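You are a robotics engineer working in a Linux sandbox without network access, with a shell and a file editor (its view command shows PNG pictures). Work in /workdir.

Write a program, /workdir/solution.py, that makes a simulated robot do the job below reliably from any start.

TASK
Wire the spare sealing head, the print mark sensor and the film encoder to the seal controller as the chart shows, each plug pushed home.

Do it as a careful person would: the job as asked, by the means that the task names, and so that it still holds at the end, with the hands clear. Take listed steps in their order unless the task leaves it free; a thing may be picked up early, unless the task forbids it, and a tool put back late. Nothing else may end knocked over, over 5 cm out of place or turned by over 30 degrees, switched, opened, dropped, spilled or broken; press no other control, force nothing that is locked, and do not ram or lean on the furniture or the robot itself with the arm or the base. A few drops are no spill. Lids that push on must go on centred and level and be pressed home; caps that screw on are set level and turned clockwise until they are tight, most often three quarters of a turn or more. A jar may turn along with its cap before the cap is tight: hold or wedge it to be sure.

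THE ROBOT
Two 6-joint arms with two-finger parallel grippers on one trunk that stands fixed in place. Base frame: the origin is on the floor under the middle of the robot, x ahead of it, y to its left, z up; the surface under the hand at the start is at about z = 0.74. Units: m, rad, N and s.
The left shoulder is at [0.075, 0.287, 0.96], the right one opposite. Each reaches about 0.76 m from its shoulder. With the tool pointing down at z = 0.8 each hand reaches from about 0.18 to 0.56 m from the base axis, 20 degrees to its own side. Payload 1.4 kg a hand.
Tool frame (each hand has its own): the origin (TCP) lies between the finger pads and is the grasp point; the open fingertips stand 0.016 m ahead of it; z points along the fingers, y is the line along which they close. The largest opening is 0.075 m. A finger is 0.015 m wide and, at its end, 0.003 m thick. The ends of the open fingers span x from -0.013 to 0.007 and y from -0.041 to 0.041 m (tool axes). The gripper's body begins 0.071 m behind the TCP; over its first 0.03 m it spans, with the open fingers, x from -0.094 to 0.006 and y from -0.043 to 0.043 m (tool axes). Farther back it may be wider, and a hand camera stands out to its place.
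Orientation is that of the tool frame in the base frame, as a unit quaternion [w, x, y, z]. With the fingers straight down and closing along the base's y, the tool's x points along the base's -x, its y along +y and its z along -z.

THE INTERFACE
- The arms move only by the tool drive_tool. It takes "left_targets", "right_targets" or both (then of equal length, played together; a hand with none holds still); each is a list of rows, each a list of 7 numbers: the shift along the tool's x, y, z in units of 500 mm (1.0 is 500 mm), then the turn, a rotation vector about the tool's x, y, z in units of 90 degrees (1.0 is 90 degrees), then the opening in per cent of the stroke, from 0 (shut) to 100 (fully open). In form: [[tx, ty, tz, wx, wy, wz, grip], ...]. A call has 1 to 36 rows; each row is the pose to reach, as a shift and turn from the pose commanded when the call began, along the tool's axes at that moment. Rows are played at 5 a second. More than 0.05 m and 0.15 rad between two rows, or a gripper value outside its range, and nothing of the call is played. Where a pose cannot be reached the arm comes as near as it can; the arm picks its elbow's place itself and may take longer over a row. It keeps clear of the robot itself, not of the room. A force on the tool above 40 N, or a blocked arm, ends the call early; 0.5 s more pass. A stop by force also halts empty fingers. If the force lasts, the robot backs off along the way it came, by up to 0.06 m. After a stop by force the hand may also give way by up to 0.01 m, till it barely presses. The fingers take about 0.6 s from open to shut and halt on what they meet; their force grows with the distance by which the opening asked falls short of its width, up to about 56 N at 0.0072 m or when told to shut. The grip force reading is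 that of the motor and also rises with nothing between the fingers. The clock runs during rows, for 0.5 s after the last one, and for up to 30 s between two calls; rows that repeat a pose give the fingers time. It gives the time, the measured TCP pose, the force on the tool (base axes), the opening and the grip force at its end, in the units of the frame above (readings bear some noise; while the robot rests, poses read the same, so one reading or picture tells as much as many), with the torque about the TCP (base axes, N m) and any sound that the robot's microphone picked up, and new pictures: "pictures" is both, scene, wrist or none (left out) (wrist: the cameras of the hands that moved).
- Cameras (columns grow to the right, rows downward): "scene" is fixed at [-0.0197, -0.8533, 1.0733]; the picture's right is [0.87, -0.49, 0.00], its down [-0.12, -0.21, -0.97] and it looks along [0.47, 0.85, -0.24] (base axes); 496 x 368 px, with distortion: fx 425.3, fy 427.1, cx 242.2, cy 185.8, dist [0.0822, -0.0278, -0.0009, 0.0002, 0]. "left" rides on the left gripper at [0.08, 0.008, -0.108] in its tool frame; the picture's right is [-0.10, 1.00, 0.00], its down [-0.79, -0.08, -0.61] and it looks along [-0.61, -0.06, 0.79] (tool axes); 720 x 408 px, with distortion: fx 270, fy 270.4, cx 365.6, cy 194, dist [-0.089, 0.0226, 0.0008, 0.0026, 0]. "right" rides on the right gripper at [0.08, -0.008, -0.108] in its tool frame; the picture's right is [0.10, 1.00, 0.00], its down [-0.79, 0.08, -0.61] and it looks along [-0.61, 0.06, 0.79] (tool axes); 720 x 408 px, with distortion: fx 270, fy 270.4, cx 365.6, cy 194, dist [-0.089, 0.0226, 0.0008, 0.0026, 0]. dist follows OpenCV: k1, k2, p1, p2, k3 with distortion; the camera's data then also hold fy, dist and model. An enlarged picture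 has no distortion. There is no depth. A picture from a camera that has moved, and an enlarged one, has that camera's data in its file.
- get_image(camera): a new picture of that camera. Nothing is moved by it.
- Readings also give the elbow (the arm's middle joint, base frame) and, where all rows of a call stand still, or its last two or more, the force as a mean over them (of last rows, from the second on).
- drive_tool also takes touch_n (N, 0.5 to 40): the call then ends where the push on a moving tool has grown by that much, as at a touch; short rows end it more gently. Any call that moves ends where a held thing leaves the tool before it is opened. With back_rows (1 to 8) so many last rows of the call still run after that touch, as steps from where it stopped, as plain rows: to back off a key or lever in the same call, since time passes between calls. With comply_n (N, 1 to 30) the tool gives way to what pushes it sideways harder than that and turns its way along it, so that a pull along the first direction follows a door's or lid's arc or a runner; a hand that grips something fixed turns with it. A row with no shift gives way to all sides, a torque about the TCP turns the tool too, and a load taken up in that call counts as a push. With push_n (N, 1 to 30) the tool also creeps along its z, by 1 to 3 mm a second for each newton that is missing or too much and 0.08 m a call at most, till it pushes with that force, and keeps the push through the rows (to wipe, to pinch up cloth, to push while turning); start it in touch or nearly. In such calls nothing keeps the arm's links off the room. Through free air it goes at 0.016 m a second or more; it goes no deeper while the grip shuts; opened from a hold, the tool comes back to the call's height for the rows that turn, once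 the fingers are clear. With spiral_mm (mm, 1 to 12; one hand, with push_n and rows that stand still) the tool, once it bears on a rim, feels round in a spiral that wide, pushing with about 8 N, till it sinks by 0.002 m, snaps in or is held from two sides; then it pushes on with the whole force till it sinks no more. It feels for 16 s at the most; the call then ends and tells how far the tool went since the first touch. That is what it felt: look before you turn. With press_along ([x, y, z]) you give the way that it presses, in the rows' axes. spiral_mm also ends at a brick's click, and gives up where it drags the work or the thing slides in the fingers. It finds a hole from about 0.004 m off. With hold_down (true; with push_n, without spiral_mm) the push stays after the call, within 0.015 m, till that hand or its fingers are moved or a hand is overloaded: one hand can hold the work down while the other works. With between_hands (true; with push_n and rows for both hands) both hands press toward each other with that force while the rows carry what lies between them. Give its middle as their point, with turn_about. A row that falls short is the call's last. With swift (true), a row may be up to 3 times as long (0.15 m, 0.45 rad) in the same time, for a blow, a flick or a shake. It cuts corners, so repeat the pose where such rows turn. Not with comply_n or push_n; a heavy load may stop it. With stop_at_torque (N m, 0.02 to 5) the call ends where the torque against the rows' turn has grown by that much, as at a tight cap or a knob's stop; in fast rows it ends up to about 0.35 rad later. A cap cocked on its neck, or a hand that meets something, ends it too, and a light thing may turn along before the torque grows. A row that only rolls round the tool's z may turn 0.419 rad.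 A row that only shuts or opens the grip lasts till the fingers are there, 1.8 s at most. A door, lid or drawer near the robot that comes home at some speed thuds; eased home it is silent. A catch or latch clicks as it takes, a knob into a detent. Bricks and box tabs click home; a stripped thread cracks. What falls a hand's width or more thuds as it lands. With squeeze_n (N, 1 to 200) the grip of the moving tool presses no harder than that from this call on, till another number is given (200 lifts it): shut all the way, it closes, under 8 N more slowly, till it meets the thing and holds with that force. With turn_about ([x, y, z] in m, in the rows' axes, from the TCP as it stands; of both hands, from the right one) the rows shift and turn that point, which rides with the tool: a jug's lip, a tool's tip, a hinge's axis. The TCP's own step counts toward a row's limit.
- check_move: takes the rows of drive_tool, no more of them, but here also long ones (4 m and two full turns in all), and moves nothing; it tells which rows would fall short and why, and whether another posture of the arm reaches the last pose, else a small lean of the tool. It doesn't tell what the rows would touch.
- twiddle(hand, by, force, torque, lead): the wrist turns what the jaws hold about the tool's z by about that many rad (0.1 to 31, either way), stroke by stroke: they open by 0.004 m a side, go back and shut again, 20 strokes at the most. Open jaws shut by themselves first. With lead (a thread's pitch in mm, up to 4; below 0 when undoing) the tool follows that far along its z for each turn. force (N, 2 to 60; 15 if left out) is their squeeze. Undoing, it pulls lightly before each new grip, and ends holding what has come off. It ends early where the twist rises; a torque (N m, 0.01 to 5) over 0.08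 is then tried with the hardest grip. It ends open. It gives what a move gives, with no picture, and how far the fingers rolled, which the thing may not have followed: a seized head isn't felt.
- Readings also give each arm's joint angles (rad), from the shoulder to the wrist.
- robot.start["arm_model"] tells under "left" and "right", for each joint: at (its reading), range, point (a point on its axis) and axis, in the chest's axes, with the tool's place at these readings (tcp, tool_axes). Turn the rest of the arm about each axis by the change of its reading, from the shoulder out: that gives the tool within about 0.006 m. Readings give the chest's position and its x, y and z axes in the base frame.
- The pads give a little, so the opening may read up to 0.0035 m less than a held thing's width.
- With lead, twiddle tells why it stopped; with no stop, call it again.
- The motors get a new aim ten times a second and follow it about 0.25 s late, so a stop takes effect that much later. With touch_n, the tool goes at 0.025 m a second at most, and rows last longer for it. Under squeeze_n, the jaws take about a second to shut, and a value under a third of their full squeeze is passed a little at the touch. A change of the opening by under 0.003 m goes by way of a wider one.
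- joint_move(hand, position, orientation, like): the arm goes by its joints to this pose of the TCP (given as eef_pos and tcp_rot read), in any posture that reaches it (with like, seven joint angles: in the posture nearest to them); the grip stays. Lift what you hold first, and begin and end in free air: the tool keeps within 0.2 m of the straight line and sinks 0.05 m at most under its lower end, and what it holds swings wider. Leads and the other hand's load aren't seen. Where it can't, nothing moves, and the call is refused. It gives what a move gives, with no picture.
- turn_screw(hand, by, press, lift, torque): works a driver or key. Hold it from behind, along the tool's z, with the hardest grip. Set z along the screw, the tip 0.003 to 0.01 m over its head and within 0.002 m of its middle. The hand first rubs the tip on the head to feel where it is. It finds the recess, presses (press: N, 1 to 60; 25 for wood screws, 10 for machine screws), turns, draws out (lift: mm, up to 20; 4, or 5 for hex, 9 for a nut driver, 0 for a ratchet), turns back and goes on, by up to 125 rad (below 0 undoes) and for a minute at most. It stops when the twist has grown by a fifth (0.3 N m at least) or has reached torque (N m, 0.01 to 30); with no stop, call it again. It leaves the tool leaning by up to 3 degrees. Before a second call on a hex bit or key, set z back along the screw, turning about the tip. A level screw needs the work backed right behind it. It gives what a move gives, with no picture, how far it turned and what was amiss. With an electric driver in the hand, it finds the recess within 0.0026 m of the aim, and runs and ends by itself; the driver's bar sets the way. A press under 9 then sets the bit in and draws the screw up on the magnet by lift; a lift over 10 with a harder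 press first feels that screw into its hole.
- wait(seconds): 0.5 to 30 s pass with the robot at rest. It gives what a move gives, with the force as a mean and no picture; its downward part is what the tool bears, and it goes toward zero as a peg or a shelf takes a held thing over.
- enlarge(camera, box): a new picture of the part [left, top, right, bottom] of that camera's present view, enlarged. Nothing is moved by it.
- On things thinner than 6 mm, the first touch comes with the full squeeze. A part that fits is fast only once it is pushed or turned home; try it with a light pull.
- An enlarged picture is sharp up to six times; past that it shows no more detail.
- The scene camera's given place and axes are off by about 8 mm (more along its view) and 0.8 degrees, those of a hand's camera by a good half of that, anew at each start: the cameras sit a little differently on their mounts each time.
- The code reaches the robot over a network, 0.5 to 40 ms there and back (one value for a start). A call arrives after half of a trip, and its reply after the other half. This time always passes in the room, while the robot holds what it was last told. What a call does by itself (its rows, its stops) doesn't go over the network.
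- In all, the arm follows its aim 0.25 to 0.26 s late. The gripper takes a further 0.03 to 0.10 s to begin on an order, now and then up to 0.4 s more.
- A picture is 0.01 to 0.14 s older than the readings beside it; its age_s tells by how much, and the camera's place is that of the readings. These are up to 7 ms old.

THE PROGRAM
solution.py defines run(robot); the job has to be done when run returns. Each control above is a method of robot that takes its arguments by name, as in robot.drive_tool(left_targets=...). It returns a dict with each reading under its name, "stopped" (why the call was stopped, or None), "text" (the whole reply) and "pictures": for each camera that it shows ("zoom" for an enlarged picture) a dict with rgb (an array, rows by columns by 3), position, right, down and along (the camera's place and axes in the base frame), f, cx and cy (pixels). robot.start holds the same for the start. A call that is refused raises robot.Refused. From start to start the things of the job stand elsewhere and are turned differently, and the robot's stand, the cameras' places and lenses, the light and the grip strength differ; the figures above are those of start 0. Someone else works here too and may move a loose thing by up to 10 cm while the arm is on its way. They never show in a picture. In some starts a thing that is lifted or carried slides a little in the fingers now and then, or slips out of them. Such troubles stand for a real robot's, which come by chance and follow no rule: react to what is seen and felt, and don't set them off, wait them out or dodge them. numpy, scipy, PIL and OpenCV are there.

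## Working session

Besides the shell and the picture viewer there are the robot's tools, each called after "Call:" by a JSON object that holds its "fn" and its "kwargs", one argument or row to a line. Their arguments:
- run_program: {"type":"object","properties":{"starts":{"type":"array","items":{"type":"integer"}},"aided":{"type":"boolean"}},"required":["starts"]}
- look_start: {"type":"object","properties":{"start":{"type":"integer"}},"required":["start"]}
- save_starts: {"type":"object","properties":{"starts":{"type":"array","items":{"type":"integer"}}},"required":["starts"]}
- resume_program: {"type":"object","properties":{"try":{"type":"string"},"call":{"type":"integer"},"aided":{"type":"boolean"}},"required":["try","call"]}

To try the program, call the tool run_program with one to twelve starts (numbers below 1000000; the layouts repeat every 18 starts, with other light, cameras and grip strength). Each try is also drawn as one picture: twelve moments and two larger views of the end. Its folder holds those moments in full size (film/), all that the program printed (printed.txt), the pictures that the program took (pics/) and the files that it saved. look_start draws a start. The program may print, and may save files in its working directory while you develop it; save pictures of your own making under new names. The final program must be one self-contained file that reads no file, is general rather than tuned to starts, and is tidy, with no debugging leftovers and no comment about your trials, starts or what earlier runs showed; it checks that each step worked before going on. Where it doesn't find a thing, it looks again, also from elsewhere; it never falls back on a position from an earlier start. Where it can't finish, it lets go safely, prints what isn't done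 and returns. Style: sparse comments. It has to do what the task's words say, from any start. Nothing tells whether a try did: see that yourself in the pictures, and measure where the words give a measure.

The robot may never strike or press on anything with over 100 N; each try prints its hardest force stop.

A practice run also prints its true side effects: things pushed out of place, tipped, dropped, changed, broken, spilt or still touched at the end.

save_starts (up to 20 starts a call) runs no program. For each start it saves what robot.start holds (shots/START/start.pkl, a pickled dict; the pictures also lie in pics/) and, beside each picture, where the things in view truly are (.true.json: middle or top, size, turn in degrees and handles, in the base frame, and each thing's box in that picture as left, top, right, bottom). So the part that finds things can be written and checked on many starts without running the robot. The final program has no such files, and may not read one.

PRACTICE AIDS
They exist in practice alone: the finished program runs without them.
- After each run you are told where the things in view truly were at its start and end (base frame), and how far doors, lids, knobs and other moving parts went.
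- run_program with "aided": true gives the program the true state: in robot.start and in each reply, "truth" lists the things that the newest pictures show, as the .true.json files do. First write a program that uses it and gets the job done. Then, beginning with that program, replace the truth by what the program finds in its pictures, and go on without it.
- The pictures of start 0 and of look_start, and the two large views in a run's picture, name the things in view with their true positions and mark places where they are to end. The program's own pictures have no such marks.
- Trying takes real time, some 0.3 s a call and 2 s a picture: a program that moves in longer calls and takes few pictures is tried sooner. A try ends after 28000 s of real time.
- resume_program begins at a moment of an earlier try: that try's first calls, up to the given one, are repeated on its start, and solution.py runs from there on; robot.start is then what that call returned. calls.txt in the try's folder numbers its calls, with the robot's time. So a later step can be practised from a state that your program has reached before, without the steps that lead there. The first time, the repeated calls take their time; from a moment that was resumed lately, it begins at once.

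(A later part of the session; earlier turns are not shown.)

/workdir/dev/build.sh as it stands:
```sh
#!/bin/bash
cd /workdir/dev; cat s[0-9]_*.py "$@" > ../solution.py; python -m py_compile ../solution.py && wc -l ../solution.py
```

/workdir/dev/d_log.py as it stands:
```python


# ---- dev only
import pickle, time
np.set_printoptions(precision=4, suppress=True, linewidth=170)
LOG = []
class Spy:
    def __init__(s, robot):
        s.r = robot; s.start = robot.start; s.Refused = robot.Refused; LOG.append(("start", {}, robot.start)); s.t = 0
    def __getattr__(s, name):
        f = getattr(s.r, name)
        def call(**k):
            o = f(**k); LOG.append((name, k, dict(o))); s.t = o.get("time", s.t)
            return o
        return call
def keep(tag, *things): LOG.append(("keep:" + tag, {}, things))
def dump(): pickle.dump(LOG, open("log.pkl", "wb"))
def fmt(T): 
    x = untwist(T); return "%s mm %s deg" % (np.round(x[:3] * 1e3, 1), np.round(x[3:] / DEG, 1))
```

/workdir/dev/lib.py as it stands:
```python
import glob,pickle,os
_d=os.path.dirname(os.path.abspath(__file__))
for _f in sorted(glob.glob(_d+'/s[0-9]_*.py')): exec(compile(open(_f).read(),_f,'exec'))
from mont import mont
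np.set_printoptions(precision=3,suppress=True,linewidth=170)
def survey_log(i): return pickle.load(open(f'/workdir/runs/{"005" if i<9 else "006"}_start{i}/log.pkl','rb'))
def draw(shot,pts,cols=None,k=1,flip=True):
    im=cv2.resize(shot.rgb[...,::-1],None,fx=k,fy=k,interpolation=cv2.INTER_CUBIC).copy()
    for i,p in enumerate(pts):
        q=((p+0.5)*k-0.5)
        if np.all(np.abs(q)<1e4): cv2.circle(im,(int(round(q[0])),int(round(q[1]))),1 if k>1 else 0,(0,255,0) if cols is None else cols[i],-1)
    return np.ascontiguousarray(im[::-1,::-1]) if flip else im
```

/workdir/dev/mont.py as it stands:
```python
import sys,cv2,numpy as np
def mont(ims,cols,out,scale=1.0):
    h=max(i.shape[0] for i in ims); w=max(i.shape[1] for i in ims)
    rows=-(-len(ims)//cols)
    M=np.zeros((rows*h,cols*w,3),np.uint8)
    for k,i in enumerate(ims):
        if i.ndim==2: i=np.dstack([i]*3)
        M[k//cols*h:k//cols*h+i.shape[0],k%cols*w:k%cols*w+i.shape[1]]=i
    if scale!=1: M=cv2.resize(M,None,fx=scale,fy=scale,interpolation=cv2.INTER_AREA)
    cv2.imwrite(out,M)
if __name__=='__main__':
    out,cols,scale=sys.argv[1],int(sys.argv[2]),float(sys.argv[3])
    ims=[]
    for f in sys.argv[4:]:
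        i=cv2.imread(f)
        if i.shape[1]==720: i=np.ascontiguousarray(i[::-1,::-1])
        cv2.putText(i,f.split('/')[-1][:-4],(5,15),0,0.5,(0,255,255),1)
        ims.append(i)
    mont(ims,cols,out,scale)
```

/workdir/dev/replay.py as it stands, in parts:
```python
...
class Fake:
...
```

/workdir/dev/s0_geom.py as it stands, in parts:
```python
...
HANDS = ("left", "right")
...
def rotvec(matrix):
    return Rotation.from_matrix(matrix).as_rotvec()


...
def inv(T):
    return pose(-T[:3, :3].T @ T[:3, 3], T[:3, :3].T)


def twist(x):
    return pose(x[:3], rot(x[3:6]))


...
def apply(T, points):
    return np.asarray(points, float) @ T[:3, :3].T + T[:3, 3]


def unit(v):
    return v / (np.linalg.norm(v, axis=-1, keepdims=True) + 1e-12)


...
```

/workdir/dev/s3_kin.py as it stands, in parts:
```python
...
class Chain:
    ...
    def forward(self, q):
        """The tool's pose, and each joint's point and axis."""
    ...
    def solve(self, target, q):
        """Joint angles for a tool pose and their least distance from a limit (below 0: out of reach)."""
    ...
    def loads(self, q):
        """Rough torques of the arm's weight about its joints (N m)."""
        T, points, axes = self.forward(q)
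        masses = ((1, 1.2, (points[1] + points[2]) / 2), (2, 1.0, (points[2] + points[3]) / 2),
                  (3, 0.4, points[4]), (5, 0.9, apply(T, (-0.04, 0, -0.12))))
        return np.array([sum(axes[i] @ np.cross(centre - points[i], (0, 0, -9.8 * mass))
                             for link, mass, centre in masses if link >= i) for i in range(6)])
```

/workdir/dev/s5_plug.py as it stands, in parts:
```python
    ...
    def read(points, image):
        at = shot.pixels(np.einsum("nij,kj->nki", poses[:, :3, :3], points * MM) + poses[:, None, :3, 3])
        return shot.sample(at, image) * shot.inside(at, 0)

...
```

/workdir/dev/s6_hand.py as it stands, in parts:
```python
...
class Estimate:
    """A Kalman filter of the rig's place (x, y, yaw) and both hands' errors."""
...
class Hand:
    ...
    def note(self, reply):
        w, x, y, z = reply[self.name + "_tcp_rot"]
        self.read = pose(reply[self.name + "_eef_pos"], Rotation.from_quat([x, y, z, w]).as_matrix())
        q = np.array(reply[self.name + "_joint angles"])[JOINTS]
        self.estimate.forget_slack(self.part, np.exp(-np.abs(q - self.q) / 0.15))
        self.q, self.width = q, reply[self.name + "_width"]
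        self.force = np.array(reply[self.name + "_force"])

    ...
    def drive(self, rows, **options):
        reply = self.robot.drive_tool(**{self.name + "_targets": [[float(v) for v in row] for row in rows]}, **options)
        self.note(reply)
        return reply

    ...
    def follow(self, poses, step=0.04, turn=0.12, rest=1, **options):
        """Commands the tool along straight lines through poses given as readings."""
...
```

Call:
{"fn": "run_program", "kwargs": {
  "starts": [0],
  "aided": true
}}

```text
start 0: the program ran to its end; ended at 211 s after 237 calls; force stops 0; side effects: none; picture: runs/010_start0/film.png
truly, at the start (base frame, m): green probe lead middle [0.413, 0.049, 0.743]; green plug middle [0.4, 0.276, 0.747], turned 4.0 degrees; green plug middle [0.421, -0.178, 0.747], turned -179.0 degrees; red heater lead middle [0.322, 0.066, 0.744]; red plug middle [0.302, 0.294, 0.748], turned 4.0 degrees; red plug middle [0.376, -0.156, 0.748], turned -157.0 degrees; blue encoder lead middle [0.334, -0.174, 0.743]; blue plug middle [0.352, 0.052, 0.747], turned -9.0 degrees; blue plug middle [0.327, -0.401, 0.747], turned 178.0 degrees; yellow eye lead middle [0.434, -0.159, 0.743]; yellow plug middle [0.442, 0.065, 0.747], turned -2.0 degrees; yellow plug middle [0.424, -0.383, 0.747], turned 176.0 degrees
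truly, at the end (base frame, m): green probe lead middle [0.384, 0.028, 0.75]; green plug middle [0.46, 0.165, 0.778], turned -90.0 degrees; green plug middle [0.423, -0.183, 0.747], turned -179.0 degrees; red heater lead middle [0.343, 0.081, 0.75]; red plug middle [0.46, 0.235, 0.778], turned -90.0 degrees; red plug middle [0.334, -0.143, 0.748], turned -175.0 degrees; blue encoder lead middle [0.324, -0.208, 0.747]; blue plug middle [0.459, -0.095, 0.778], turned -90.0 degrees; blue plug middle [0.322, -0.417, 0.747], turned -168.0 degrees; yellow eye lead middle [0.435, -0.14, 0.75]; yellow plug middle [0.443, 0.069, 0.747], turned 12.0 degrees; yellow plug middle [0.456, -0.272, 0.778], turned -90.0 degrees; wiring chart middle [0.745, -0.175, 0.873], turned -78.0 degrees
 ]
b 6 d -3.8 [-4.8  0.4 -1.7]     slip [-0.1 -0.1 -0.2] mm [ 0.   0.4 -0.1] deg 0.58 537 | tip [ 7.3 -0.  -0.6] [0.5 0.5 0.1]
b 8 d -2.0 [-8.3  1.  -3.2]     slip [-0.1  0.   0.1] mm [ 0.  -0.1 -0. ] deg 0.58 518 | tip [ 8.5  0.  -0.4] [0.3 0.4 0. ]
b 10 d -1.0 [-9.2  1.6 -3.5]     slip [-0.1 -0.   0. ] mm [-0.   0.  -0.1] deg 0.54 535 | tip [ 8.9  0.  -0.4] [0.2 0.5 0.2]
b 12 d 0.4 [-13.    0.8  -0.3]     slip [ 0.1 -0.  -0.1] mm [ 0.   0.1 -0. ] deg 0.56 530 | tip [ 9.4  0.  -0.5] [0.2 1.1 0.2]
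b 14 d 0.9 [-0.4  0.8 -0.9] stopped in row 2 (right hand): the arm was blocked; the commanded pose is now the measured one    slip [ 0.1 -0.1 -0.1] mm [-0.   0.1 -0.2] deg 0.54 517 | tip [13.6 -0.1 -0.7] [ 0.4  1.2 -0.1]
   slip [ 0. -0. -0.] mm [ 0.   0.  -0.1] deg 0.51 516 | tip [13.7 -0.1 -0.7] [ 0.5  1.2 -0.3]
plug yellow 0.78 0.88 [ 434.5 -402.1  747.7] mm [  0.8  -0.  -92.8] deg
held 0.0138 0.5445544554455446 [ 1.9 -0.2 -0.8] mm [-0.5 -0.  -0.5] deg
   slip [-0.2  0.1 -0.1] mm [0.1 0.2 0.1] deg 0.61 403 | tip [-14.    0.3  -0.9] [ 0.7 -0.3 -0.9]
   slip [-0.2  0.1  0.1] mm [ 0.1 -0.   0.2] deg 0.66 372 | tip [-6.3  0.7  2.1] [ 0.4 -0.8  0.1]
   slip [-0.1 -0.   0.1] mm [0.1 0.  0. ] deg 0.66 371 | tip [-7.   0.1 -0.7] [0.1 0.2 0.4]
   slip [-0. -0.  0.] mm [ 0.1  0.  -0. ] deg 0.65 353 | tip [-2.9  0.1  0.6] [0.2 0.1 0.2]
y 0 d -8.3 [-0.9  0.2  1.6]     slip [ 0.   0.  -0.1] mm [0.  0.1 0.1] deg 0.63 353 | tip [1.4 0.4 0. ] [0.3 0.2 0.1]
y 2 d -7.3 [-2.8 -1.   1.3]     slip [ 0.  0. -0.] mm [ 0. -0.  0.] deg 0.60 346 | tip [2.3 0.3 0.1] [ 0.4 -0.1  0. ]
y 4 d -6.6 [-3.4  0.4 -1.3]     slip [-0.  -0.   0.1] mm [ 0.  -0.1  0. ] deg 0.64 329 | tip [2.6 0.3 0.2] [ 0.5 -0.2 -0.1]
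y 6 d -4.1 [-7.2  0.   1.5]     slip [ 0.   0.  -0.2] mm [0.  0.3 0. ] deg 0.57 338 | tip [ 4.4  0.3 -0.1] [ 0.5 -0.1 -0.1]
y 8 d -2.8 [-4.4 -0.1 -3.3]     slip [-0.1  0.1  0.4] mm [ 0.  -0.6  0.1] deg 0.61 345 | tip [5.  0.4 0.5] [ 0.6 -0.6  0.1]
y 10 d -2.1 [-8.6 -0.2 -0.6]     slip [-0.2 -0.1  0. ] mm [ 0.1  0.  -0.1] deg 0.65 334 | tip [5.1 0.3 0.5] [ 0.7 -0.3  0.1]
y 12 d -1.0 [-12.6   0.9  -2.3]     slip [ 0.  0. -0.] mm [-0.   0.   0.1] deg 0.64 345 | tip [5.6 0.3 0.5] [ 0.7 -0.3  0.1]
y 14 d -1.7 [ 1.2  1.5 -3.4] stopped in row 2 (right hand): the arm was blocked; the commanded pose is now the measured one    slip [-0. -0. -0.] mm [0.1 0.  0. ] deg 0.63 341 | tip [8.4 0.3 0.6] [ 0.7 -0.1  0.2]
   slip [-0. -0.  0.] mm [0. 0. 0.] deg 0.63 340 | tip [8.4 0.3 0.5] [ 0.7 -0.2  0.2]
```

```bash
cd /workdir; head -58 $(ls -d runs/*|tail -1)/printed.txt | sed 's/slip \[\([^]]*\)\] mm \[[^]]*\] deg/s[\1]/; s/  */ /g' | cut -c1-170
```

```text
left [-0.9 -4. 2.8] mm [0.2 0.1 0. ] deg True 939 [ 0.4764 -0.0699 -0.0465]
right [-1. -0.6 5.7] mm [0. 0.1 0. ] deg True 1156 [ 0.4855 -0.0652 -0.0101]
plug green 0.69 0.68 [406.7 289.8 743.2] mm [ 0.4 0.4 93.4] deg
held 0.0151 0.58 [1.3 0.2 0.6] mm [-0.1 0.2 0.2] deg
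 s[-0.9 -0. 0.2] 0.66 483 | tip [-17.5 2.5 0.1] [0.5 0.3 0.2]
 s[-0.5 0.1 0.1] 0.61 465 | tip [-8.2 -0.6 0.9] [0. 0. 0.4]
 s[-0.3 0. 0.1] 0.63 471 | tip [-5.6 -0.9 1.8] [-0.4 -0.3 0.1]
 s[-0.2 0.1 0. ] 0.60 463 | tip [-4.4 -0. -0.5] [-0.1 0.1 -0.2]
g 0 d -15.1 [-0.3 -0.4 2.2] s[-0.2 -0. 0. ] 0.57 447 | tip [-0.9 -0.2 -1.1] [-0.1 0.5 0. ]
g 2 d -14.6 [-1.6 0.1 0.8] s[ 0. -0. 0.] 0.59 443 | tip [-0.8 -0.1 -1.1] [-0.2 0.2 -0.1]
g 4 d -11.0 [-4.1 0.2 0.6] s[-0.1 0. -0. ] 0.62 448 | tip [1.7 0.3 0.4] [-0.2 0. -0. ]
g 6 d -6.6 [-4.6 0.4 -0.9] s[-0. -0. -0.] 0.62 450 | tip [5.8 0.3 0.4] [-0.2 -0.2 -0.1]
g 8 d -4.7 [-5.5 -0.1 -3.6] s[-0.1 -0. -0. ] 0.60 441 | tip [7. 0.3 0.4] [ 0. 0.1 -0.3]
g 10 d -3.5 [-7.3 -0.1 -4.3] s[-0.1 -0. 0. ] 0.57 445 | tip [7.5 0.2 0.4] [ 0.1 0.4 -0.5]
g 12 d -1.2 [-10.8 -0.1 -3.3] s[ 0.2 -0. 0.4] 0.60 450 | tip [9.4 0.2 1.1] [-0.1 -0.4 -0.3]
g 14 d -1.9 [ 1.6 -1.3 -4.1] stopped in row 2 (left hand): the arm was blocked; the commanded pose is now the measured one s[-0. 0. -0.1] 0.56 452 | tip [12.2 0.3 0.9] [-
 s[-0.1 0. 0. ] 0.59 438 | tip [12.2 0.3 0.9] [-0.1 0. -0.3]
plug red 0.85 0.85 [308.8 304.9 747.3] mm [-0.3 -0.1 94.3] deg
held 0.0332 0.7730496453900709 [-1.5 -0.5 -0.3] mm [ 0.1 0.4 -1.7] deg
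 s[-0. 0.1 -0.1] 0.76 319 | tip [-13.3 0.7 0.9] [-0.2 -0.5 0.7]
 s[ 0.1 0.1 -0. ] 0.75 320 | tip [-7.5 -0.8 0.6] [-0.1 -0.4 0.5]
 s[ 0.1 -0. -0. ] 0.77 319 | tip [-5.9 -0.1 0. ] [-0.3 0.2 -0.3]
 s[-0. -0. 0.] 0.73 316 | tip [-4.2 0.7 -0.6] [ 0. 0.2 -0.2]
 s[-0.4 -0.1 0.1] 0.67 300 | tip [-2.2 -0. 0.9] [ 0.1 0.1 -0. ]
 s[-0.1 -0. 0. ] 0.70 302 | tip [-1.9 -0.1 1.1] [-0. 0. -0.1]
r 0 d -16.2 [0.3 1. 0.5] s[ 0.1 -0. 0.1] 0.52 295 | tip [ 3.1 -0.3 0.3] [-0.1 -0.4 0.2]
r 2 d -13.5 [-0.6 0.1 -0.8] s[ 0.1 -0. 0. ] 0.53 286 | tip [ 5.2 -0.4 0.2] [-0.2 -0.6 0.2]
r 4 d -11.8 [-3.6 -0.2 -0.7] s[-0. 0. 0.] 0.51 284 | tip [ 6.7 -0.5 0.2] [-0.4 -0.5 0.1]
r 6 d -10.8 [-4.8 -0.2 -2.8] s[-0. 0. 0.] 0.51 284 | tip [ 6.8 -0.4 0.3] [-0.5 -0.5 0.1]
r 8 d -6.5 [-1.4 -0.7 -6.9] s[ 0. -0. 0.] 0.50 280 | tip [10.8 -0.3 0.4] [-0.6 -0.7 0.1]
r 10 d -2.5 [-8. -0.8 -2.6] s[ 0.1 0. -0. ] 0.51 269 | tip [14.2 -0.1 0.3] [-0.2 -0.6 0.2]
r 12 d -3.6 [ 1. -1.2 -1.9] stopped in row 2 (left hand): the arm was blocked; the commanded pose is now the measured one s[0. 0.1 0. ] 0.52 255 | tip [15.6 0.2 0.4] [-0.
 s[ 0. 0.1 -0. ] 0.53 270 | tip [15.9 0.1 0.3] [ 0.1 -0.4 0.5]
plug blue 0.68 0.72 [361.8 68.6 747.5] mm [-0.4 0.5 82.1] deg
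held 0.0149 0.5619047619047619 [-2.3 0.1 -2.3] mm [ 0. -0. 0.6] deg
 s[ 0.5 0.1 -0.3] 0.54 560 | tip [-13.8 -1.2 0.9] [-0.4 -0.3 -0.3]
 s[ 0.5 0.1 -0.2] 0.57 545 | tip [-10.8 -1.4 -0.6] [ 0.1 0. -0.4]
 s[ 0.3 0. -0.1] 0.55 553 | tip [-5.4 1.3 -0.4] [-0. -0.1 0.2]
 s[ 0.3 -0.1 -0.1] 0.56 546 | tip [-2.6 -0.6 0.1] [-0.2 0. -0.1]
b 0 d -10.2 [ 0.4 0.3 -0.4] s[ 0.1 0. -0.1] 0.57 545 | tip [ 2.5 -0.4 -0.3] [-0.2 0.3 0. ]
b 2 d -9.0 [-2.2 1.1 -1. ] s[ 0. 0. -0.] 0.57 550 | tip [ 3.2 -0.1 -0.3] [-0.2 0.1 -0. ]
b 4 d -7.5 [-3.5 0.1 -2.2] s[-0.1 -0. 0. ] 0.54 540 | tip [ 4. 0. -0.3] [0.1 0.2 0. ]
b 6 d -3.8 [-4.8 0.4 -1.7] s[-0.1 -0.1 -0.2] 0.58 537 | tip [ 7.3 -0. -0.6] [0.5 0.5 0.1]
b 8 d -2.0 [-8.3 1. -3.2] s[-0.1 0. 0.1] 0.58 518 | tip [ 8.5 0. -0.4] [0.3 0.4 0. ]
b 10 d -1.0 [-9.2 1.6 -3.5] s[-0.1 -0. 0. ] 0.54 535 | tip [ 8.9 0. -0.4] [0.2 0.5 0.2]
b 12 d 0.4 [-13. 0.8 -0.3] s[ 0.1 -0. -0.1] 0.56 530 | tip [ 9.4 0. -0.5] [0.2 1.1 0.2]
b 14 d 0.9 [-0.4 0.8 -0.9] stopped in row 2 (right hand): the arm was blocked; the commanded pose is now the measured one s[ 0.1 -0.1 -0.1] 0.54 517 | tip [13.6 -0.1 -0.7
 s[ 0. -0. -0.] 0.51 516 | tip [13.7 -0.1 -0.7] [ 0.5 1.2 -0.3]
plug yellow 0.78 0.88 [ 434.5 -402.1 747.7] mm [ 0.8 -0. -92.8] deg
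held 0.0138 0.5445544554455446 [ 1.9 -0.2 -0.8] mm [-0.5 -0. -0.5] deg
 s[-0.2 0.1 -0.1] 0.61 403 | tip [-14. 0.3 -0.9] [ 0.7 -0.3 -0.9]
 s[-0.2 0.1 0.1] 0.66 372 | tip [-6.3 0.7 2.1] [ 0.4 -0.8 0.1]
 s[-0.1 -0. 0.1] 0.66 371 | tip [-7. 0.1 -0.7] [0.1 0.2 0.4]
 s[-0. -0. 0.] 0.65 353 | tip [-2.9 0.1 0.6] [0.2 0.1 0.2]
y 0 d -8.3 [-0.9 0.2 1.6] s[ 0. 0. -0.1] 0.63 353 | tip [1.4 0.4 0. ] [0.3 0.2 0.1]
y 2 d -7.3 [-2.8 -1. 1.3] s[ 0. 0. -0.] 0.60 346 | tip [2.3 0.3 0.1] [ 0.4 -0.1 0. ]
y 4 d -6.6 [-3.4 0.4 -1.3] s[-0. -0. 0.1] 0.64 329 | tip [2.6 0.3 0.2] [ 0.5 -0.2 -0.1]
y 6 d -4.1 [-7.2 0. 1.5] s[ 0. 0. -0.2] 0.57 338 | tip [ 4.4 0.3 -0.1] [ 0.5 -0.1 -0.1]
```

```bash
cd /workdir/dev; python - <<'E'
from lib import *
L=pickle.load(open('/workdir/runs/010_start0/log.pkl','rb'))
keys=set()
for n,a,r in L:
    if isinstance(r,dict): keys|=set(r)
print(keys)
ims=[]
for k,(n,a,r) in enumerate(L):
    if n=='drive_tool' and r['stopped']:
        print(k,r['time'],np.round(a[list(a)[0]],3)); 
        if not ims: print(r['text'])
        z=[j for j in range(k,len(L)) if L[j][0]=='enlarge'][2]
        ims+=[list(L[z-1][2]['pictures'].values())[0]['rgb'][::-1,::-1,::-1],L[z][2]['pictures']['zoom']['rgb'][::-1,::-1,::-1]]
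mont(ims[1::2],2,'../my/m.png')
E
ls /workdir/runs/010_start0; tail -5 /workdir/runs/010_start0/calls.txt | cut -c1-200
```

```text
{'text', 'right_width', 'chest position', 'left_tcp_rot', 'right_tcp_rot', 'taken', '3.81 times; it has an f, cx and cy of its own', '3.93 times; it has an f, cx and cy of its own', 'left_grasp_force', "right joints allow a turn about the tool's z of", 'stopped in row 2 (right hand)', 'left_width', 'chest axes', 'right_force', '2.93 times; it has an f, cx and cy of its own', '3.89 times; it has an f, cx and cy of its own', '3.79 times; it has an f, cx and cy of its own', 'stopped', 'left_elbow', 'left_force', 'right_elbow', 'left_mean force', 'left_ft_torque', 'pictures', "left joints allow a turn about the tool's z of", 'arm_model', 'left_eef_pos', '2.91 times; it has an f, cx and cy of its own', 'right_grasp_force', 'truth', 'stopped in row 2 (left hand)', '3.80 times; it has an f, cx and cy of its own', '1.85 times; it has an f, cx and cy of its own', 'right_joint angles', 'stops so far', 'right_mean force', 'right_eef_pos', '1.83 times; it has an f, cx and cy of its own', '3.90 times; it has an f, cx and cy of its own', 'left_joint angles', 'right_ft_torque', 'heard', 'time', '3.94 times; it has an f, cx and cy of its own'}
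59 69.5 [[-0.034 -0.     0.004 -0.    -0.032 -0.008  0.   ]
 [-0.034 -0.     0.004 -0.    -0.032 -0.008  0.   ]]
time: 69.5
left_eef_pos: [0.4497, 0.1664, 0.7855]
left_tcp_rot: [0.247, 0.046, 0.968, 0.009]
left_force: [1.6, -1.3, -4.1]
left_ft_torque: [0.02, 0.15, -0.04]
left_width: 0.0151
left_grasp_force: 55.5
left_joint angles: [0.374, 0.532, 0.0, 2.014, 0.124, 1.74, 0.237]
left_elbow: [0.203, 0.244, 1.188]
right_eef_pos: [0.2998, -0.3499, 0.9812]
right_tcp_rot: [0.003, 0.004, 1.0, -0.004]
right_force: [0.8, -0.3, 0.2]
right_ft_torque: [-0.02, 0.01, 0.0]
right_width: 0.0751
right_grasp_force: 0.1
right_joint angles: [-0.171, 0.056, 0.0, 1.763, 1.318, 1.576, -0.166]
right_elbow: [0.094, -0.3057, 1.2241]
left joints allow a turn about the tool's z of: [2.269, -1.745]
chest position: [0.0001, -0.0, 0.96]
chest axes: [[1.0, 0.0, -0.0001], [0.0, 1.0, 0.0], [0.0001, 0.0, 1.0]]
heard: snap
stops so far: 1
stopped in row 2 (left hand): the arm was blocked; the commanded pose is now the measured one
117 118.2 [[-0.039  0.     0.006 -0.    -0.035 -0.005  0.   ]
 [-0.039  0.     0.006 -0.    -0.035 -0.005  0.   ]]
172 161.8 [[-0.033  0.006  0.003 -0.005 -0.032  0.011  0.   ]
 [-0.033  0.006  0.003 -0.005 -0.032  0.011  0.   ]]
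227 204.9 [[-0.036  0.002  0.003 -0.002 -0.036 -0.     0.   ]
 [-0.036  0.002  0.003 -0.002 -0.036 -0.     0.   ]]
calls.txt
film
film.png
log.pkl
pics
printed.txt
solution.py
233 208.8 s drive_tool
234 209.9 s drive_tool
235 209.9 s get_image
236 209.9 s enlarge
237 211.1 s drive_tool
```

```bash
cd /workdir/dev; python - <<'E'
from lib import *
for run in ('009','010'):
  L=pickle.load(open(f'/workdir/runs/{run}_start0/log.pkl','rb'))
  for k,(n,a,r) in enumerate(L):
    if n=='drive_tool' and (r['stopped'] or 'heard' in r): print(run,k,r['time'],r.get('heard'),r['stopped'])
E
```

```text
010 59 69.5 snap stopped in row 2 (left hand): the arm was blocked; the commanded pose is now the measured one
010 117 118.2 None stopped in row 2 (left hand): the arm was blocked; the commanded pose is now the measured one
010 172 161.8 snap stopped in row 2 (right hand): the arm was blocked; the commanded pose is now the measured one
010 227 204.9 snap stopped in row 2 (right hand): the arm was blocked; the commanded pose is now the measured one
```

View /workdir/my/m.png

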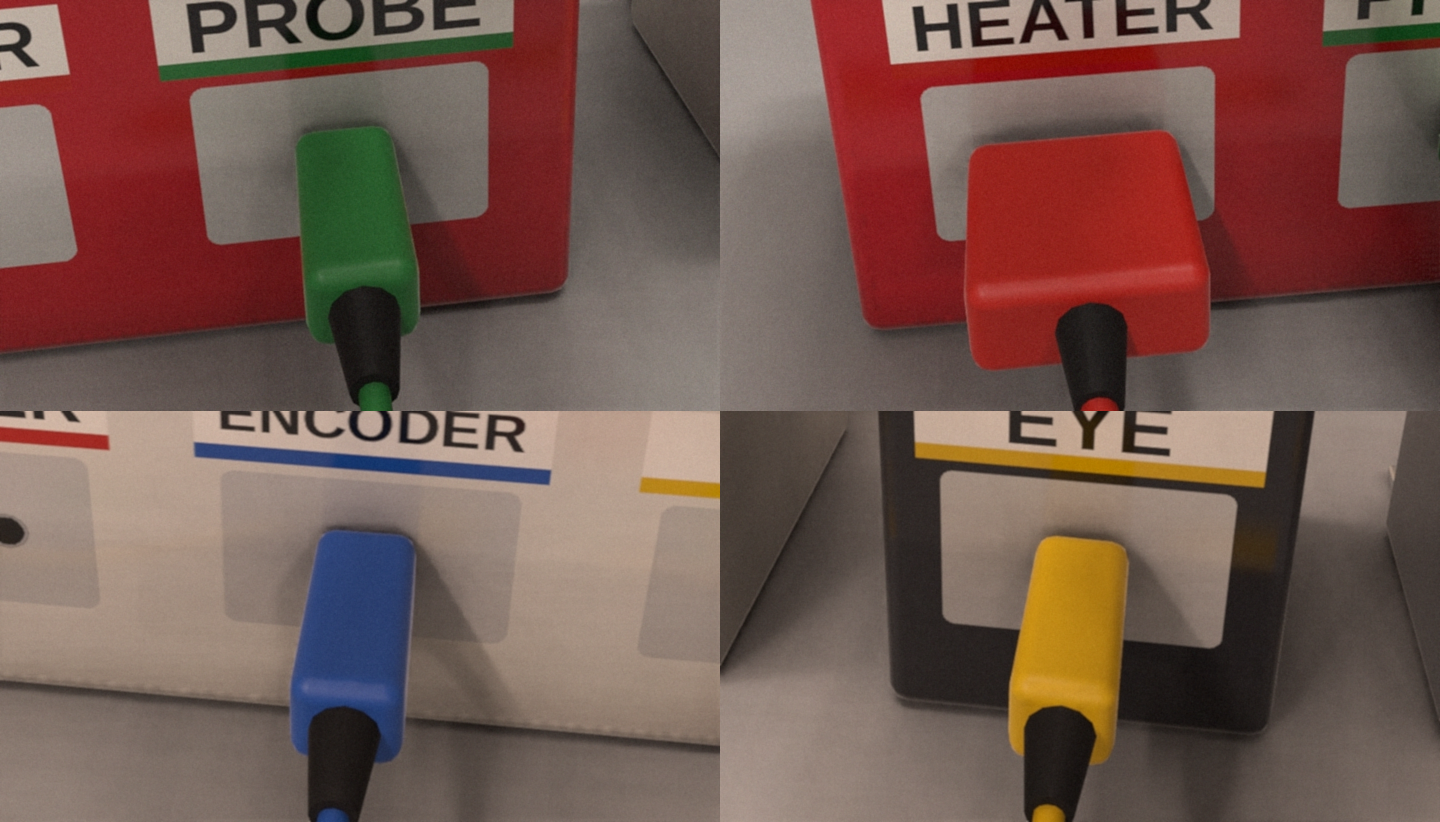

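```bash
cd /workdir/dev; python - <<'E'
from replay import *
L=pickle.load(open('/workdir/runs/010_start0/log.pkl','rb'))
est=Estimate(); Hs={h:Hand(Fake(L[0][2]),h,est) for h in HANDS}
for k,(n,a,r) in enumerate(L):
    if n!='drive_tool': continue
    for h,H in Hs.items():
        if h+'_targets' in a:
            row=np.array(a[h+'_targets'][-1]); before=H.read; H.note(r)
            H.command=H.command@twist(np.r_[row[:3]*0.5,row[3:6]*np.pi/2])
            d=H.command[:3,3]-H.read[:3,3]; w=rotvec(H.command[:3,:3]@H.read[:3,:3].T)
            if np.linalg.norm(d)>0.03:
                qc=H.chain.solve(H.command,H.q)[0]; T,p,ax=H.chain.forward(H.q); J=np.r_[np.cross(ax,T[:3,3]-p).T,ax.T]
                tau=-J.T@np.r_[r.get(h+'_mean force',H.force),r[h+'_ft_torque']]
                print(k,h,len(a[h+'_targets']),'%.1f'%r['time'],np.round(d*1e3),'%.0f mm %.3f rad'%(np.linalg.norm(d)*1e3,np.linalg.norm(w)),np.round(qc-H.q,3),np.round(tau/(qc-H.q))[:4],H.force,'STOP' if r['stopped'] else '')
            if r['stopped']: H.command=H.read
E
```

```text
47 left 2 61.3 [36. -6. 23.] 43 mm 0.146 rad [-0.008 -0.014 -0.027 -0.103  0.025  0.001] [59. 85. 77. 11.] [-4.6  0.4 -0.9] 
50 left 2 63.3 [51. -8. 32.] 61 mm 0.202 rad [-0.015 -0.013 -0.044 -0.143  0.03  -0.001] [ 53. 201.  73.  12.] [-5.5 -0.1 -3.6] 
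53 left 2 65.3 [64. -9. 41.] 77 mm 0.257 rad [-0.018 -0.013 -0.053 -0.185  0.04   0.001] [ 57. 239.  76.  11.] [-7.3 -0.1 -4.3] 
56 left 2 67.1 [ 74. -10.  51.] 91 mm 0.308 rad [-0.02  -0.02  -0.06  -0.224  0.051 -0.005] [ 74. 161.  84.  12.] [-10.8  -0.1  -3.3] 
59 left 2 69.5 [ 89. -10.  63.] 109 mm 0.376 rad [-0.025 -0.026 -0.065 -0.277  0.066 -0.003] [13. 53.  6. -0.] [ 1.6 -1.3 -4.1] STOP
105 left 2 110.1 [28. -3. 16.] 32 mm 0.103 rad [-0.002 -0.005 -0.027 -0.068  0.007 -0.002] [170. 165.  62.  13.] [-3.6 -0.2 -0.7] 
108 left 2 112.0 [42. -5. 25.] 49 mm 0.156 rad [-0.002 -0.005 -0.044 -0.105  0.014 -0.003] [163. 374.  63.  14.] [-4.8 -0.2 -2.8] 
111 left 2 114.0 [51. -6. 34.] 62 mm 0.203 rad [-0.003 -0.017 -0.044 -0.143  0.021 -0.001] [116. 182.  60.   8.] [-1.4 -0.7 -6.9] 
114 left 2 115.9 [64. -6. 45.] 79 mm 0.262 rad [-0.006 -0.021 -0.052 -0.187  0.018 -0.004] [142. 117.  77.  12.] [-8.  -0.8 -2.6] 
117 left 2 118.2 [81. -6. 57.] 100 mm 0.330 rad [-0.012 -0.02  -0.073 -0.234  0.028 -0.004] [35. 26.  0. -0.] [ 1.  -1.2 -1.9] STOP
160 right 2 154.7 [36.  6. 22.] 43 mm 0.150 rad [-0.009 -0.013 -0.024 -0.104  0.049  0.002] [128. 118.  87.  11.] [-4.8  0.4 -1.7] 
163 right 2 156.2 [51.  7. 31.] 60 mm 0.204 rad [-0.017 -0.015 -0.039 -0.141  0.059 -0.002] [125. 180.  93.  14.] [-8.3  1.  -3.2] 
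166 right 2 157.7 [64.  8. 39.] 76 mm 0.259 rad [-0.024 -0.015 -0.052 -0.175  0.071 -0.001] [103. 192.  75.  12.] [-9.2  1.6 -3.5] 
169 right 2 159.4 [76.  8. 49.] 91 mm 0.316 rad [-0.026 -0.021 -0.054 -0.225  0.088  0.001] [110. 101.  83.  12.] [-13.    0.8  -0.3] 
172 right 2 161.8 [88.  9. 61.] 108 mm 0.379 rad [-0.03  -0.03  -0.059 -0.269  0.108  0.003] [13. 14.  5.  0.] [-0.4  0.8 -0.9] STOP
212 right 2 196.3 [29. -0. 15.] 33 mm 0.106 rad [ 0.    -0.004 -0.029 -0.072  0.007 -0.007] [-515.  287.   62.   14.] [-3.4  0.4 -1.3] 
215 right 2 198.0 [42. -1. 24.] 48 mm 0.156 rad [-0.    -0.009 -0.04  -0.106  0.009 -0.009] [740.  82.  66.  15.] [-7.2  0.   1.5] 
218 right 2 199.8 [56. -0. 33.] 65 mm 0.215 rad [-0.001 -0.011 -0.052 -0.151  0.013 -0.009] [ 69. 202.  55.  10.] [-4.4 -0.1 -3.3] 
221 right 2 201.3 [70. -1. 44.] 83 mm 0.273 rad [-0.002 -0.013 -0.064 -0.195  0.017 -0.007] [ 87. 136.  58.  11.] [-8.6 -0.2 -0.6] 
224 right 2 202.9 [82. -1. 55.] 99 mm 0.327 rad [-0.003 -0.018 -0.075 -0.235  0.016 -0.009] [281. 178.  78.  14.] [-12.6   0.9  -2.3] 
227 right 2 204.9 [96. -1. 68.] 118 mm 0.395 rad [-0.003 -0.026 -0.079 -0.288  0.018 -0.004] [181.  44.   6.   0.] [ 1.2  1.5 -3.4] STOP
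```

```bash
cd /workdir/dev; sed -n '100,118p' ../runs/010_start0/calls.txt | tr '\n' ';'; cat >> d_log.py <<'E'
def replay_hands(robot, run, upto):
    L = pickle.load(open(f"/workdir/runs/{run}/log.pkl", "rb"))
    class F: start = L[0][2]
    est = Estimate(); Hs = {h: Hand(F, h, est) for h in HANDS}
    for n, a, r in [l for l in L if not l[0].startswith("keep")][1:upto + 1]:
        if n == "drive_tool":
            for h, H in Hs.items():
                if h + "_targets" in a:
                    row = np.array(a[h + "_targets"][-1]); H.note(r); H.opening = row[6]
                    H.command = H.read if r["stopped"] else H.command @ twist(np.r_[row[:3] * 0.5, row[3:6] * np.pi / 2])
    for H in Hs.values(): H.robot = robot
    return Hs
E
cat > e8.py <<'E'

def run(robot):
    robot = Spy(robot)
    h = replay_hands(robot, "010_start0", 114)["left"]
    print(h.read[:3, 3], h.command[:3, 3])
    along = h.command[:3, :3].T @ unit(np.array([1, -0.1, 0.55]))
    for F in (16, 22):
        r = h.drive([[0, 0, 0, 0, 0, 0, 0]] * 10, push_n=F, press_along=[float(v) for v in along])
        print("\n".join(l for l in r["text"].split("\n") if "right" not in l and "chest" not in l))
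    r = h.drive([[0, 0, 0, 0, 0, 0, 0]] * 2); print(h.force, h.read[:3, 3], r["stopped"])
E
./build.sh d_log.py e8.py
```

```text
100 106.6 s get_image;101 106.6 s enlarge;102 108.3 s drive_tool;103 108.3 s get_image;104 108.4 s enlarge;105 110.1 s drive_tool;106 110.1 s get_image;107 110.1 s enlarge;108 112.0 s drive_tool;109 112.0 s get_image;110 112.0 s enlarge;111 114.0 s drive_tool;112 114.0 s get_image;113 114.0 s enlarge;114 115.9 s drive_tool;115 115.9 s get_image;116 115.9 s enlarge;117 118.2 s drive_tool;118 118.3 s get_image;762 ../solution.py
```

Call:
{"fn": "resume_program", "kwargs": {
  "try": "010_start0",
  "call": 114
}}

```text
start 0: the program ran to its end; ended at 123 s after 3 calls; force stops 0; side effects: heater lead a is still touched; picture: runs/011_start0/film.png
truly, at the start (base frame, m): green probe lead middle [0.413, 0.049, 0.743]; green plug middle [0.4, 0.276, 0.747], turned 4.0 degrees; green plug middle [0.421, -0.178, 0.747], turned -179.0 degrees; red heater lead middle [0.322, 0.066, 0.744]; red plug middle [0.302, 0.294, 0.748], turned 4.0 degrees; red plug middle [0.376, -0.156, 0.748], turned -157.0 degrees; blue encoder lead middle [0.334, -0.174, 0.743]; blue plug middle [0.352, 0.052, 0.747], turned -9.0 degrees; blue plug middle [0.327, -0.401, 0.747], turned 178.0 degrees; yellow eye lead middle [0.434, -0.159, 0.743]; yellow plug middle [0.442, 0.065, 0.747], turned -2.0 degrees; yellow plug middle [0.424, -0.383, 0.747], turned 176.0 degrees
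truly, at the end (base frame, m): green probe lead middle [0.401, 0.029, 0.749]; green plug middle [0.46, 0.165, 0.778], turned -90.0 degrees; green plug middle [0.423, -0.182, 0.747], turned 179.0 degrees; red heater lead middle [0.352, 0.076, 0.755]; red plug middle [0.458, 0.235, 0.78], turned -90.0 degrees; red plug middle [0.373, -0.145, 0.748], turned -161.0 degrees; blue encoder lead middle [0.334, -0.174, 0.743]; blue plug middle [0.352, 0.052, 0.747], turned -9.0 degrees; blue plug middle [0.327, -0.401, 0.747], turned 178.0 degrees; yellow eye lead middle [0.434, -0.159, 0.743]; yellow plug middle [0.442, 0.065, 0.747], turned -2.0 degrees; yellow plug middle [0.424, -0.383, 0.747], turned 176.0 degrees
[0.4502 0.2367 0.7867] [0.5145 0.2304 0.8314]
time: 119.3
left_eef_pos: [0.4524, 0.2367, 0.7899]
left_tcp_rot: [0.211, 0.028, 0.977, 0.015]
left_force: [-13.8, 1.9, -1.1]
left_mean force: [-13.96, 1.04, -0.83]
left_ft_torque: [-0.32, -0.38, -0.09]
left_width: 0.0332
left_grasp_force: 55.1
left_joint angles: [0.187, 0.506, 0.0, 2.011, 0.208, 1.665, 0.108]
left_elbow: [0.2049, 0.2719, 1.1911]
left joints allow a turn about the tool's z of: [2.094, -1.92]
stops so far: 1
time: 121.8
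left_eef_pos: [0.4541, 0.2372, 0.7919]
left_tcp_rot: [0.156, 0.04, 0.987, 0.016]
left_force: [-22.5, 4.8, -2.3]
left_mean force: [-19.94, 2.57, -1.6]
left_ft_torque: [-0.98, -1.5, -0.41]
left_width: 0.0329
left_grasp_force: 54.6
left_joint angles: [0.18, 0.576, 0.0, 1.861, 0.4, 1.644, 0.087]
left_elbow: [0.2208, 0.2713, 1.181]
left joints allow a turn about the tool's z of: [2.094, -1.92]
stops so far: 1
[-22.4   3.8  -2.7] [0.4541 0.2372 0.792 ] None
```

```bash
cd /workdir/dev; cat > e8.py <<'E'

STIFF = np.array([80, 80, 80, 12, 12, 12.])
def run(robot):
    robot = Spy(robot)
    h = replay_hands(robot, "010_start0", 114)["left"]
    way = unit(np.array([1, -0.0, 0])); q = h.q
    T, p, a = h.chain.forward(q); tau = np.cross(a, apply(T, (0, 0, 0.012)) - p) @ way
    C = lambda F: h.chain.forward(q + tau * F / STIFF)[0]
    for F0, F in ((10, 14), (14, 17), (17, 20), (20, 24)):
        along = h.command[:3, :3].T @ unit(C(F)[:3, 3] - C(F0)[:3, 3])
        r = h.follow([C(F)], turn=0.05, rest=1, push_n=F, press_along=[float(v) for v in along])
        print(F, r["time"], fmt(inv(T) @ h.read), h.force, r["left_ft_torque"], r["stopped"], r.get("heard"))
    r = h.follow([h.read], rest=2); print(fmt(inv(T) @ h.read), h.force, r["stopped"])
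E
./build.sh d_log.py e8.py
```

```text
765 ../solution.py
```

Call:
{"fn": "resume_program", "kwargs": {
  "try": "010_start0",
  "call": 114
}}

```text
start 0: the program ran to its end; ended at 130 s after 5 calls; force stops 0; side effects: heater lead a is still touched; picture: runs/012_start0/film.png
truly, at the start (base frame, m): green probe lead middle [0.413, 0.049, 0.743]; green plug middle [0.4, 0.276, 0.747], turned 4.0 degrees; green plug middle [0.421, -0.178, 0.747], turned -179.0 degrees; red heater lead middle [0.322, 0.066, 0.744]; red plug middle [0.302, 0.294, 0.748], turned 4.0 degrees; red plug middle [0.376, -0.156, 0.748], turned -157.0 degrees; blue encoder lead middle [0.334, -0.174, 0.743]; blue plug middle [0.352, 0.052, 0.747], turned -9.0 degrees; blue plug middle [0.327, -0.401, 0.747], turned 178.0 degrees; yellow eye lead middle [0.434, -0.159, 0.743]; yellow plug middle [0.442, 0.065, 0.747], turned -2.0 degrees; yellow plug middle [0.424, -0.383, 0.747], turned 176.0 degrees
truly, at the end (base frame, m): green probe lead middle [0.401, 0.029, 0.749]; green plug middle [0.46, 0.165, 0.778], turned -90.0 degrees; green plug middle [0.423, -0.182, 0.747], turned 179.0 degrees; red heater lead middle [0.352, 0.076, 0.755]; red plug middle [0.458, 0.235, 0.78], turned -90.0 degrees; red plug middle [0.373, -0.145, 0.748], turned -161.0 degrees; blue encoder lead middle [0.334, -0.174, 0.743]; blue plug middle [0.352, 0.052, 0.747], turned -9.0 degrees; blue plug middle [0.327, -0.401, 0.747], turned 178.0 degrees; yellow eye lead middle [0.434, -0.159, 0.743]; yellow plug middle [0.442, 0.065, 0.747], turned -2.0 degrees; yellow plug middle [0.424, -0.383, 0.747], turned 176.0 degrees
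14 117.8 [ 2.2 -1.2 -1.4] mm [0.5 2.3 0.3] deg [ 1.6 -0.5 -3.2] [0.09, -0.03, -0.08] stopped in row 4 (left hand): the arm was blocked; the commanded pose is now the measured one None
17 121.3 [ 1.5 -1.1 -2.5] mm [0.6 3.7 0.4] deg [-0.5 -0.5 -4.2] [0.07, -0.2, -0.05] stopped in row 12 (left hand): the arm was blocked; the commanded pose is now the measured one None
20 125.1 [ 1.4 -1.1 -2.7] mm [0.7 4.1 0.4] deg [ 0.8 -1.  -5.1] [0.09, -0.19, -0.12] stopped in row 14 (left hand): the arm was blocked; the commanded pose is now the measured one None
24 129.3 [ 1.3 -0.9 -2.8] mm [0.7 3.9 0.4] deg [ 0.6 -1.2 -5.7] [0.12, -0.18, -0.11] stopped in row 16 (left hand): the arm was blocked; the commanded pose is now the measured one None
[ 0.9 -0.7 -2.4] mm [0.7 3.8 0.4] deg [-0.1 -0.3 -3.3] None
```

```bash
cd /workdir/dev; python - <<'E'
from replay import *
rows={h:[] for h in HANDS}
for run in ('007','009','010'):
  L=pickle.load(open(f'/workdir/runs/{run}_start0/log.pkl','rb'))
  est=Estimate(); Hs={h:Hand(Fake(L[0][2]),h,est) for h in HANDS}
  for k,(n,a,r) in enumerate(L):
    if n!='drive_tool': continue
    for h,H in Hs.items():
        if h+'_targets' in a:
            row=np.array(a[h+'_targets'][-1]); H.note(r)
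            H.command=H.command@twist(np.r_[row[:3]*0.5,row[3:6]*np.pi/2])
            if r['stopped']: H.command=H.read; continue
            qc=H.chain.solve(H.command,H.q)[0]; T,p,ax=H.chain.forward(H.q); J=np.r_[np.cross(ax,T[:3,3]-p).T,ax.T]
            rows[h].append(np.r_[qc-H.q,-J.T@np.r_[H.force,r[h+'_ft_torque']],int(run),k])
for h in HANDS:
    R=np.array(rows[h])
    for j in range(6):
        A=np.c_[R[:,j],np.ones(len(R))]; x=np.linalg.lstsq(A,R[:,6+j],rcond=None)[0]
        print(h,j,'K %.1f off %.3f rms %.3f range %.3f..%.3f'%(x[0],x[1],np.std(A@x-R[:,6+j]),R[:,j].min(),R[:,j].max()))
R=np.array(rows['left']); m=np.abs(R[:,3])>0.05
print(np.round(R[m][:,[12,13,1,7,2,8,3,9]],3))
E
```

```text
left 0 K 46.8 off -0.018 rms 0.255 range -0.020..0.007
left 1 K 61.6 off -0.186 rms 0.481 range -0.021..0.039
left 2 K 60.0 off 0.009 rms 0.472 range -0.060..0.010
left 3 K 11.4 off -0.070 rms 0.216 range -0.224..0.027
left 4 K 10.7 off 0.018 rms 0.096 range -0.012..0.051
left 5 K 1.3 off 0.000 rms 0.038 range -0.013..0.009
right 0 K 94.1 off -0.130 rms 0.275 range -0.026..0.005
right 1 K 61.7 off -0.305 rms 0.699 range -0.021..0.025
right 2 K 55.1 off -0.133 rms 0.796 range -0.075..0.025
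right 3 K 11.1 off -0.143 rms 0.253 range -0.235..0.032
right 4 K 12.0 off 0.035 rms 0.136 range -0.014..0.088
right 5 K -1.9 off -0.015 rms 0.034 range -0.013..0.003
[[  9.     55.      0.018   1.174  -0.01   -0.669  -0.058  -0.888]
 [  9.     58.      0.02    1.006  -0.008  -1.037  -0.073  -1.111]
 [  9.     61.      0.023   0.792  -0.011  -0.904  -0.077  -0.956]
 [  9.     64.      0.025   1.759  -0.014  -0.722  -0.08   -1.154]
 [  9.     67.      0.028   1.235  -0.017  -1.318  -0.088  -1.39 ]
 [  9.     70.      0.03    1.579  -0.015  -0.824  -0.103  -1.172]
 [  9.     73.      0.029   1.898  -0.012  -0.958  -0.118  -1.397]
 [  9.     76.      0.034   2.278  -0.018  -0.877  -0.124  -1.502]
 [  9.     79.      0.036   2.54   -0.018  -0.684  -0.134  -1.475]
 [  9.     82.      0.037   1.972  -0.018  -1.379  -0.148  -1.811]
 [  9.    139.      0.02    1.346  -0.01   -0.851  -0.062  -0.832]
 [  9.    142.      0.025   1.295  -0.012  -1.615  -0.073  -1.312]
 [  9.    145.      0.029   1.919  -0.014  -1.081  -0.084  -1.092]
 [  9.    148.      0.031   2.215  -0.014  -1.144  -0.097  -1.254]
 [  9.    151.      0.034   1.989  -0.017  -1.59   -0.107  -1.512]
 [  9.    154.      0.038   2.555  -0.017  -1.194  -0.12   -1.42 ]
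 [  9.    157.      0.039   2.319  -0.016  -1.612  -0.133  -1.691]
 [ 10.     44.     -0.01   -0.554  -0.017  -1.527  -0.073  -0.961]
 [ 10.     47.     -0.014  -1.178  -0.027  -2.079  -0.103  -1.148]
 [ 10.     50.     -0.013  -2.532  -0.044  -3.226  -0.143  -1.689]
 [ 10.     53.     -0.013  -3.065  -0.053  -4.051  -0.185  -2.1  ]
 [ 10.     56.     -0.02   -3.19   -0.06   -5.044  -0.224  -2.725]
 [ 10.    105.     -0.005  -0.902  -0.027  -1.656  -0.068  -0.901]
 [ 10.    108.     -0.005  -1.973  -0.044  -2.77   -0.105  -1.433]
 [ 10.    111.     -0.017  -3.126  -0.044  -2.624  -0.143  -1.183]
 [ 10.    114.     -0.021  -2.503  -0.052  -4.013  -0.187  -2.176]]
```

```bash
cd /workdir/dev; cat > t15.py <<'E'
from replay import *
import sys
R=[]
for run in sys.argv[1:]:
  L=pickle.load(open(f'/workdir/runs/{run}/log.pkl','rb'))
  est=Estimate(); Hs={h:Hand(Fake(L[0][2]),h,est) for h in HANDS}
  for k,(n,a,r) in enumerate(L):
    if n!='drive_tool': continue
    for h,H in Hs.items():
        if h+'_targets' in a:
            row=np.array(a[h+'_targets'][-1]); H.note(r)
            H.command=H.command@twist(np.r_[row[:3]*0.5,row[3:6]*np.pi/2])
            if r['stopped']: H.command=H.read; continue
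            qc=H.chain.solve(H.command,H.q)[0]; T,p,ax=H.chain.forward(H.q); J=np.r_[np.cross(ax,T[:3,3]-p).T,ax.T]
            R.append(np.r_[qc-H.q,-J.T@np.r_[H.force,r[h+'_ft_torque']],H.chain.loads(H.q)-H.chain.loads(qc)])
R=np.array(R)
for j in range(6):
    A=np.c_[R[:,j],R[:,12+j],np.ones(len(R))]; x=np.linalg.lstsq(A,R[:,6+j],rcond=None)[0]
    K=(80,80,80,10,10,10)[j]; B=A[:,1:]; y=np.linalg.lstsq(B,R[:,6+j]-K*R[:,j],rcond=None)[0]
    print(j,'K %.1f g %.2f off %.3f rms %.3f'%(*x,np.std(A@x-R[:,6+j])),'| fixed K: g %.2f off %.3f rms %.3f'%(*y,np.std(B@y+K*R[:,j]-R[:,6+j])),'dg range',np.ptp(R[:,12+j]).round(2))
m=np.abs(R[:,3])>0.1
print(np.round(R[m][:,[1,13,7,2,14,8,3,15,9]],3))
E
python t15.py 009_start0 010_start0
```

```text
0 K 64.8 g 0.00 off -0.055 rms 0.283 | fixed K: g 0.00 off -0.010 rms 0.298 dg range 0.0
1 K 74.3 g 3.38 off -0.024 rms 0.447 | fixed K: g 3.49 off -0.036 rms 0.452 dg range 0.57
2 K 7.7 g 7.43 off -0.111 rms 0.400 | fixed K: g -0.25 off 0.235 rms 0.679 dg range 0.67
3 K 8.9 g 1.71 off -0.126 rms 0.226 | fixed K: g 0.87 off -0.126 rms 0.226 dg range 0.35
4 K 16.6 g -21.04 off 0.029 rms 0.102 | fixed K: g 3.78 off 0.035 rms 0.109 dg range 0.02
5 K 2.0 g -14.75 off -0.001 rms 0.036 | fixed K: g -30.67 off 0.027 rms 0.048 dg range 0.0
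[[ 0.03  -0.251  1.579 -0.015 -0.068 -0.824 -0.103 -0.107 -1.172]
 [ 0.029 -0.257  1.898 -0.012 -0.077 -0.958 -0.118 -0.122 -1.397]
 [ 0.034 -0.298  2.278 -0.018 -0.091 -0.877 -0.124 -0.131 -1.502]
 [ 0.036 -0.316  2.54  -0.018 -0.099 -0.684 -0.134 -0.143 -1.475]
 [ 0.037 -0.334  1.972 -0.018 -0.108 -1.379 -0.148 -0.157 -1.811]
 [ 0.034 -0.275  1.989 -0.017 -0.05  -1.59  -0.107 -0.103 -1.512]
 [ 0.038 -0.299  2.555 -0.017 -0.053 -1.194 -0.12  -0.115 -1.42 ]
 [ 0.039 -0.312  2.319 -0.016 -0.057 -1.612 -0.133 -0.127 -1.691]
 [-0.014 -0.184 -1.178 -0.027 -0.276 -2.079 -0.103 -0.153 -1.148]
 [-0.013 -0.294 -2.532 -0.044 -0.377 -3.226 -0.143 -0.209 -1.689]
 [-0.013 -0.364 -3.065 -0.053 -0.448 -4.051 -0.185 -0.257 -2.1  ]
 [-0.02  -0.402 -3.19  -0.06  -0.532 -5.044 -0.224 -0.303 -2.725]
 [-0.005 -0.279 -1.973 -0.044 -0.315 -2.77  -0.105 -0.163 -1.433]
 [-0.017 -0.281 -3.126 -0.044 -0.397 -2.624 -0.143 -0.21  -1.183]
 [-0.021 -0.34  -2.503 -0.052 -0.484 -4.013 -0.187 -0.262 -2.176]
 [-0.013 -0.175 -1.501 -0.024 -0.254 -2.118 -0.104 -0.156 -1.16 ]
 [-0.015 -0.262 -2.655 -0.039 -0.353 -3.641 -0.141 -0.213 -1.956]
 [-0.015 -0.339 -2.881 -0.052 -0.432 -3.926 -0.175 -0.26  -2.108]
 [-0.021 -0.374 -2.1   -0.054 -0.501 -4.435 -0.225 -0.314 -2.709]
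 [-0.009 -0.256 -0.736 -0.04  -0.317 -2.62  -0.106 -0.166 -1.585]
 [-0.011 -0.345 -2.195 -0.052 -0.419 -2.863 -0.151 -0.224 -1.488]
 [-0.013 -0.423 -1.744 -0.064 -0.51  -3.719 -0.195 -0.278 -2.073]
 [-0.018 -0.483 -3.155 -0.075 -0.603 -5.87  -0.235 -0.325 -3.217]]
```

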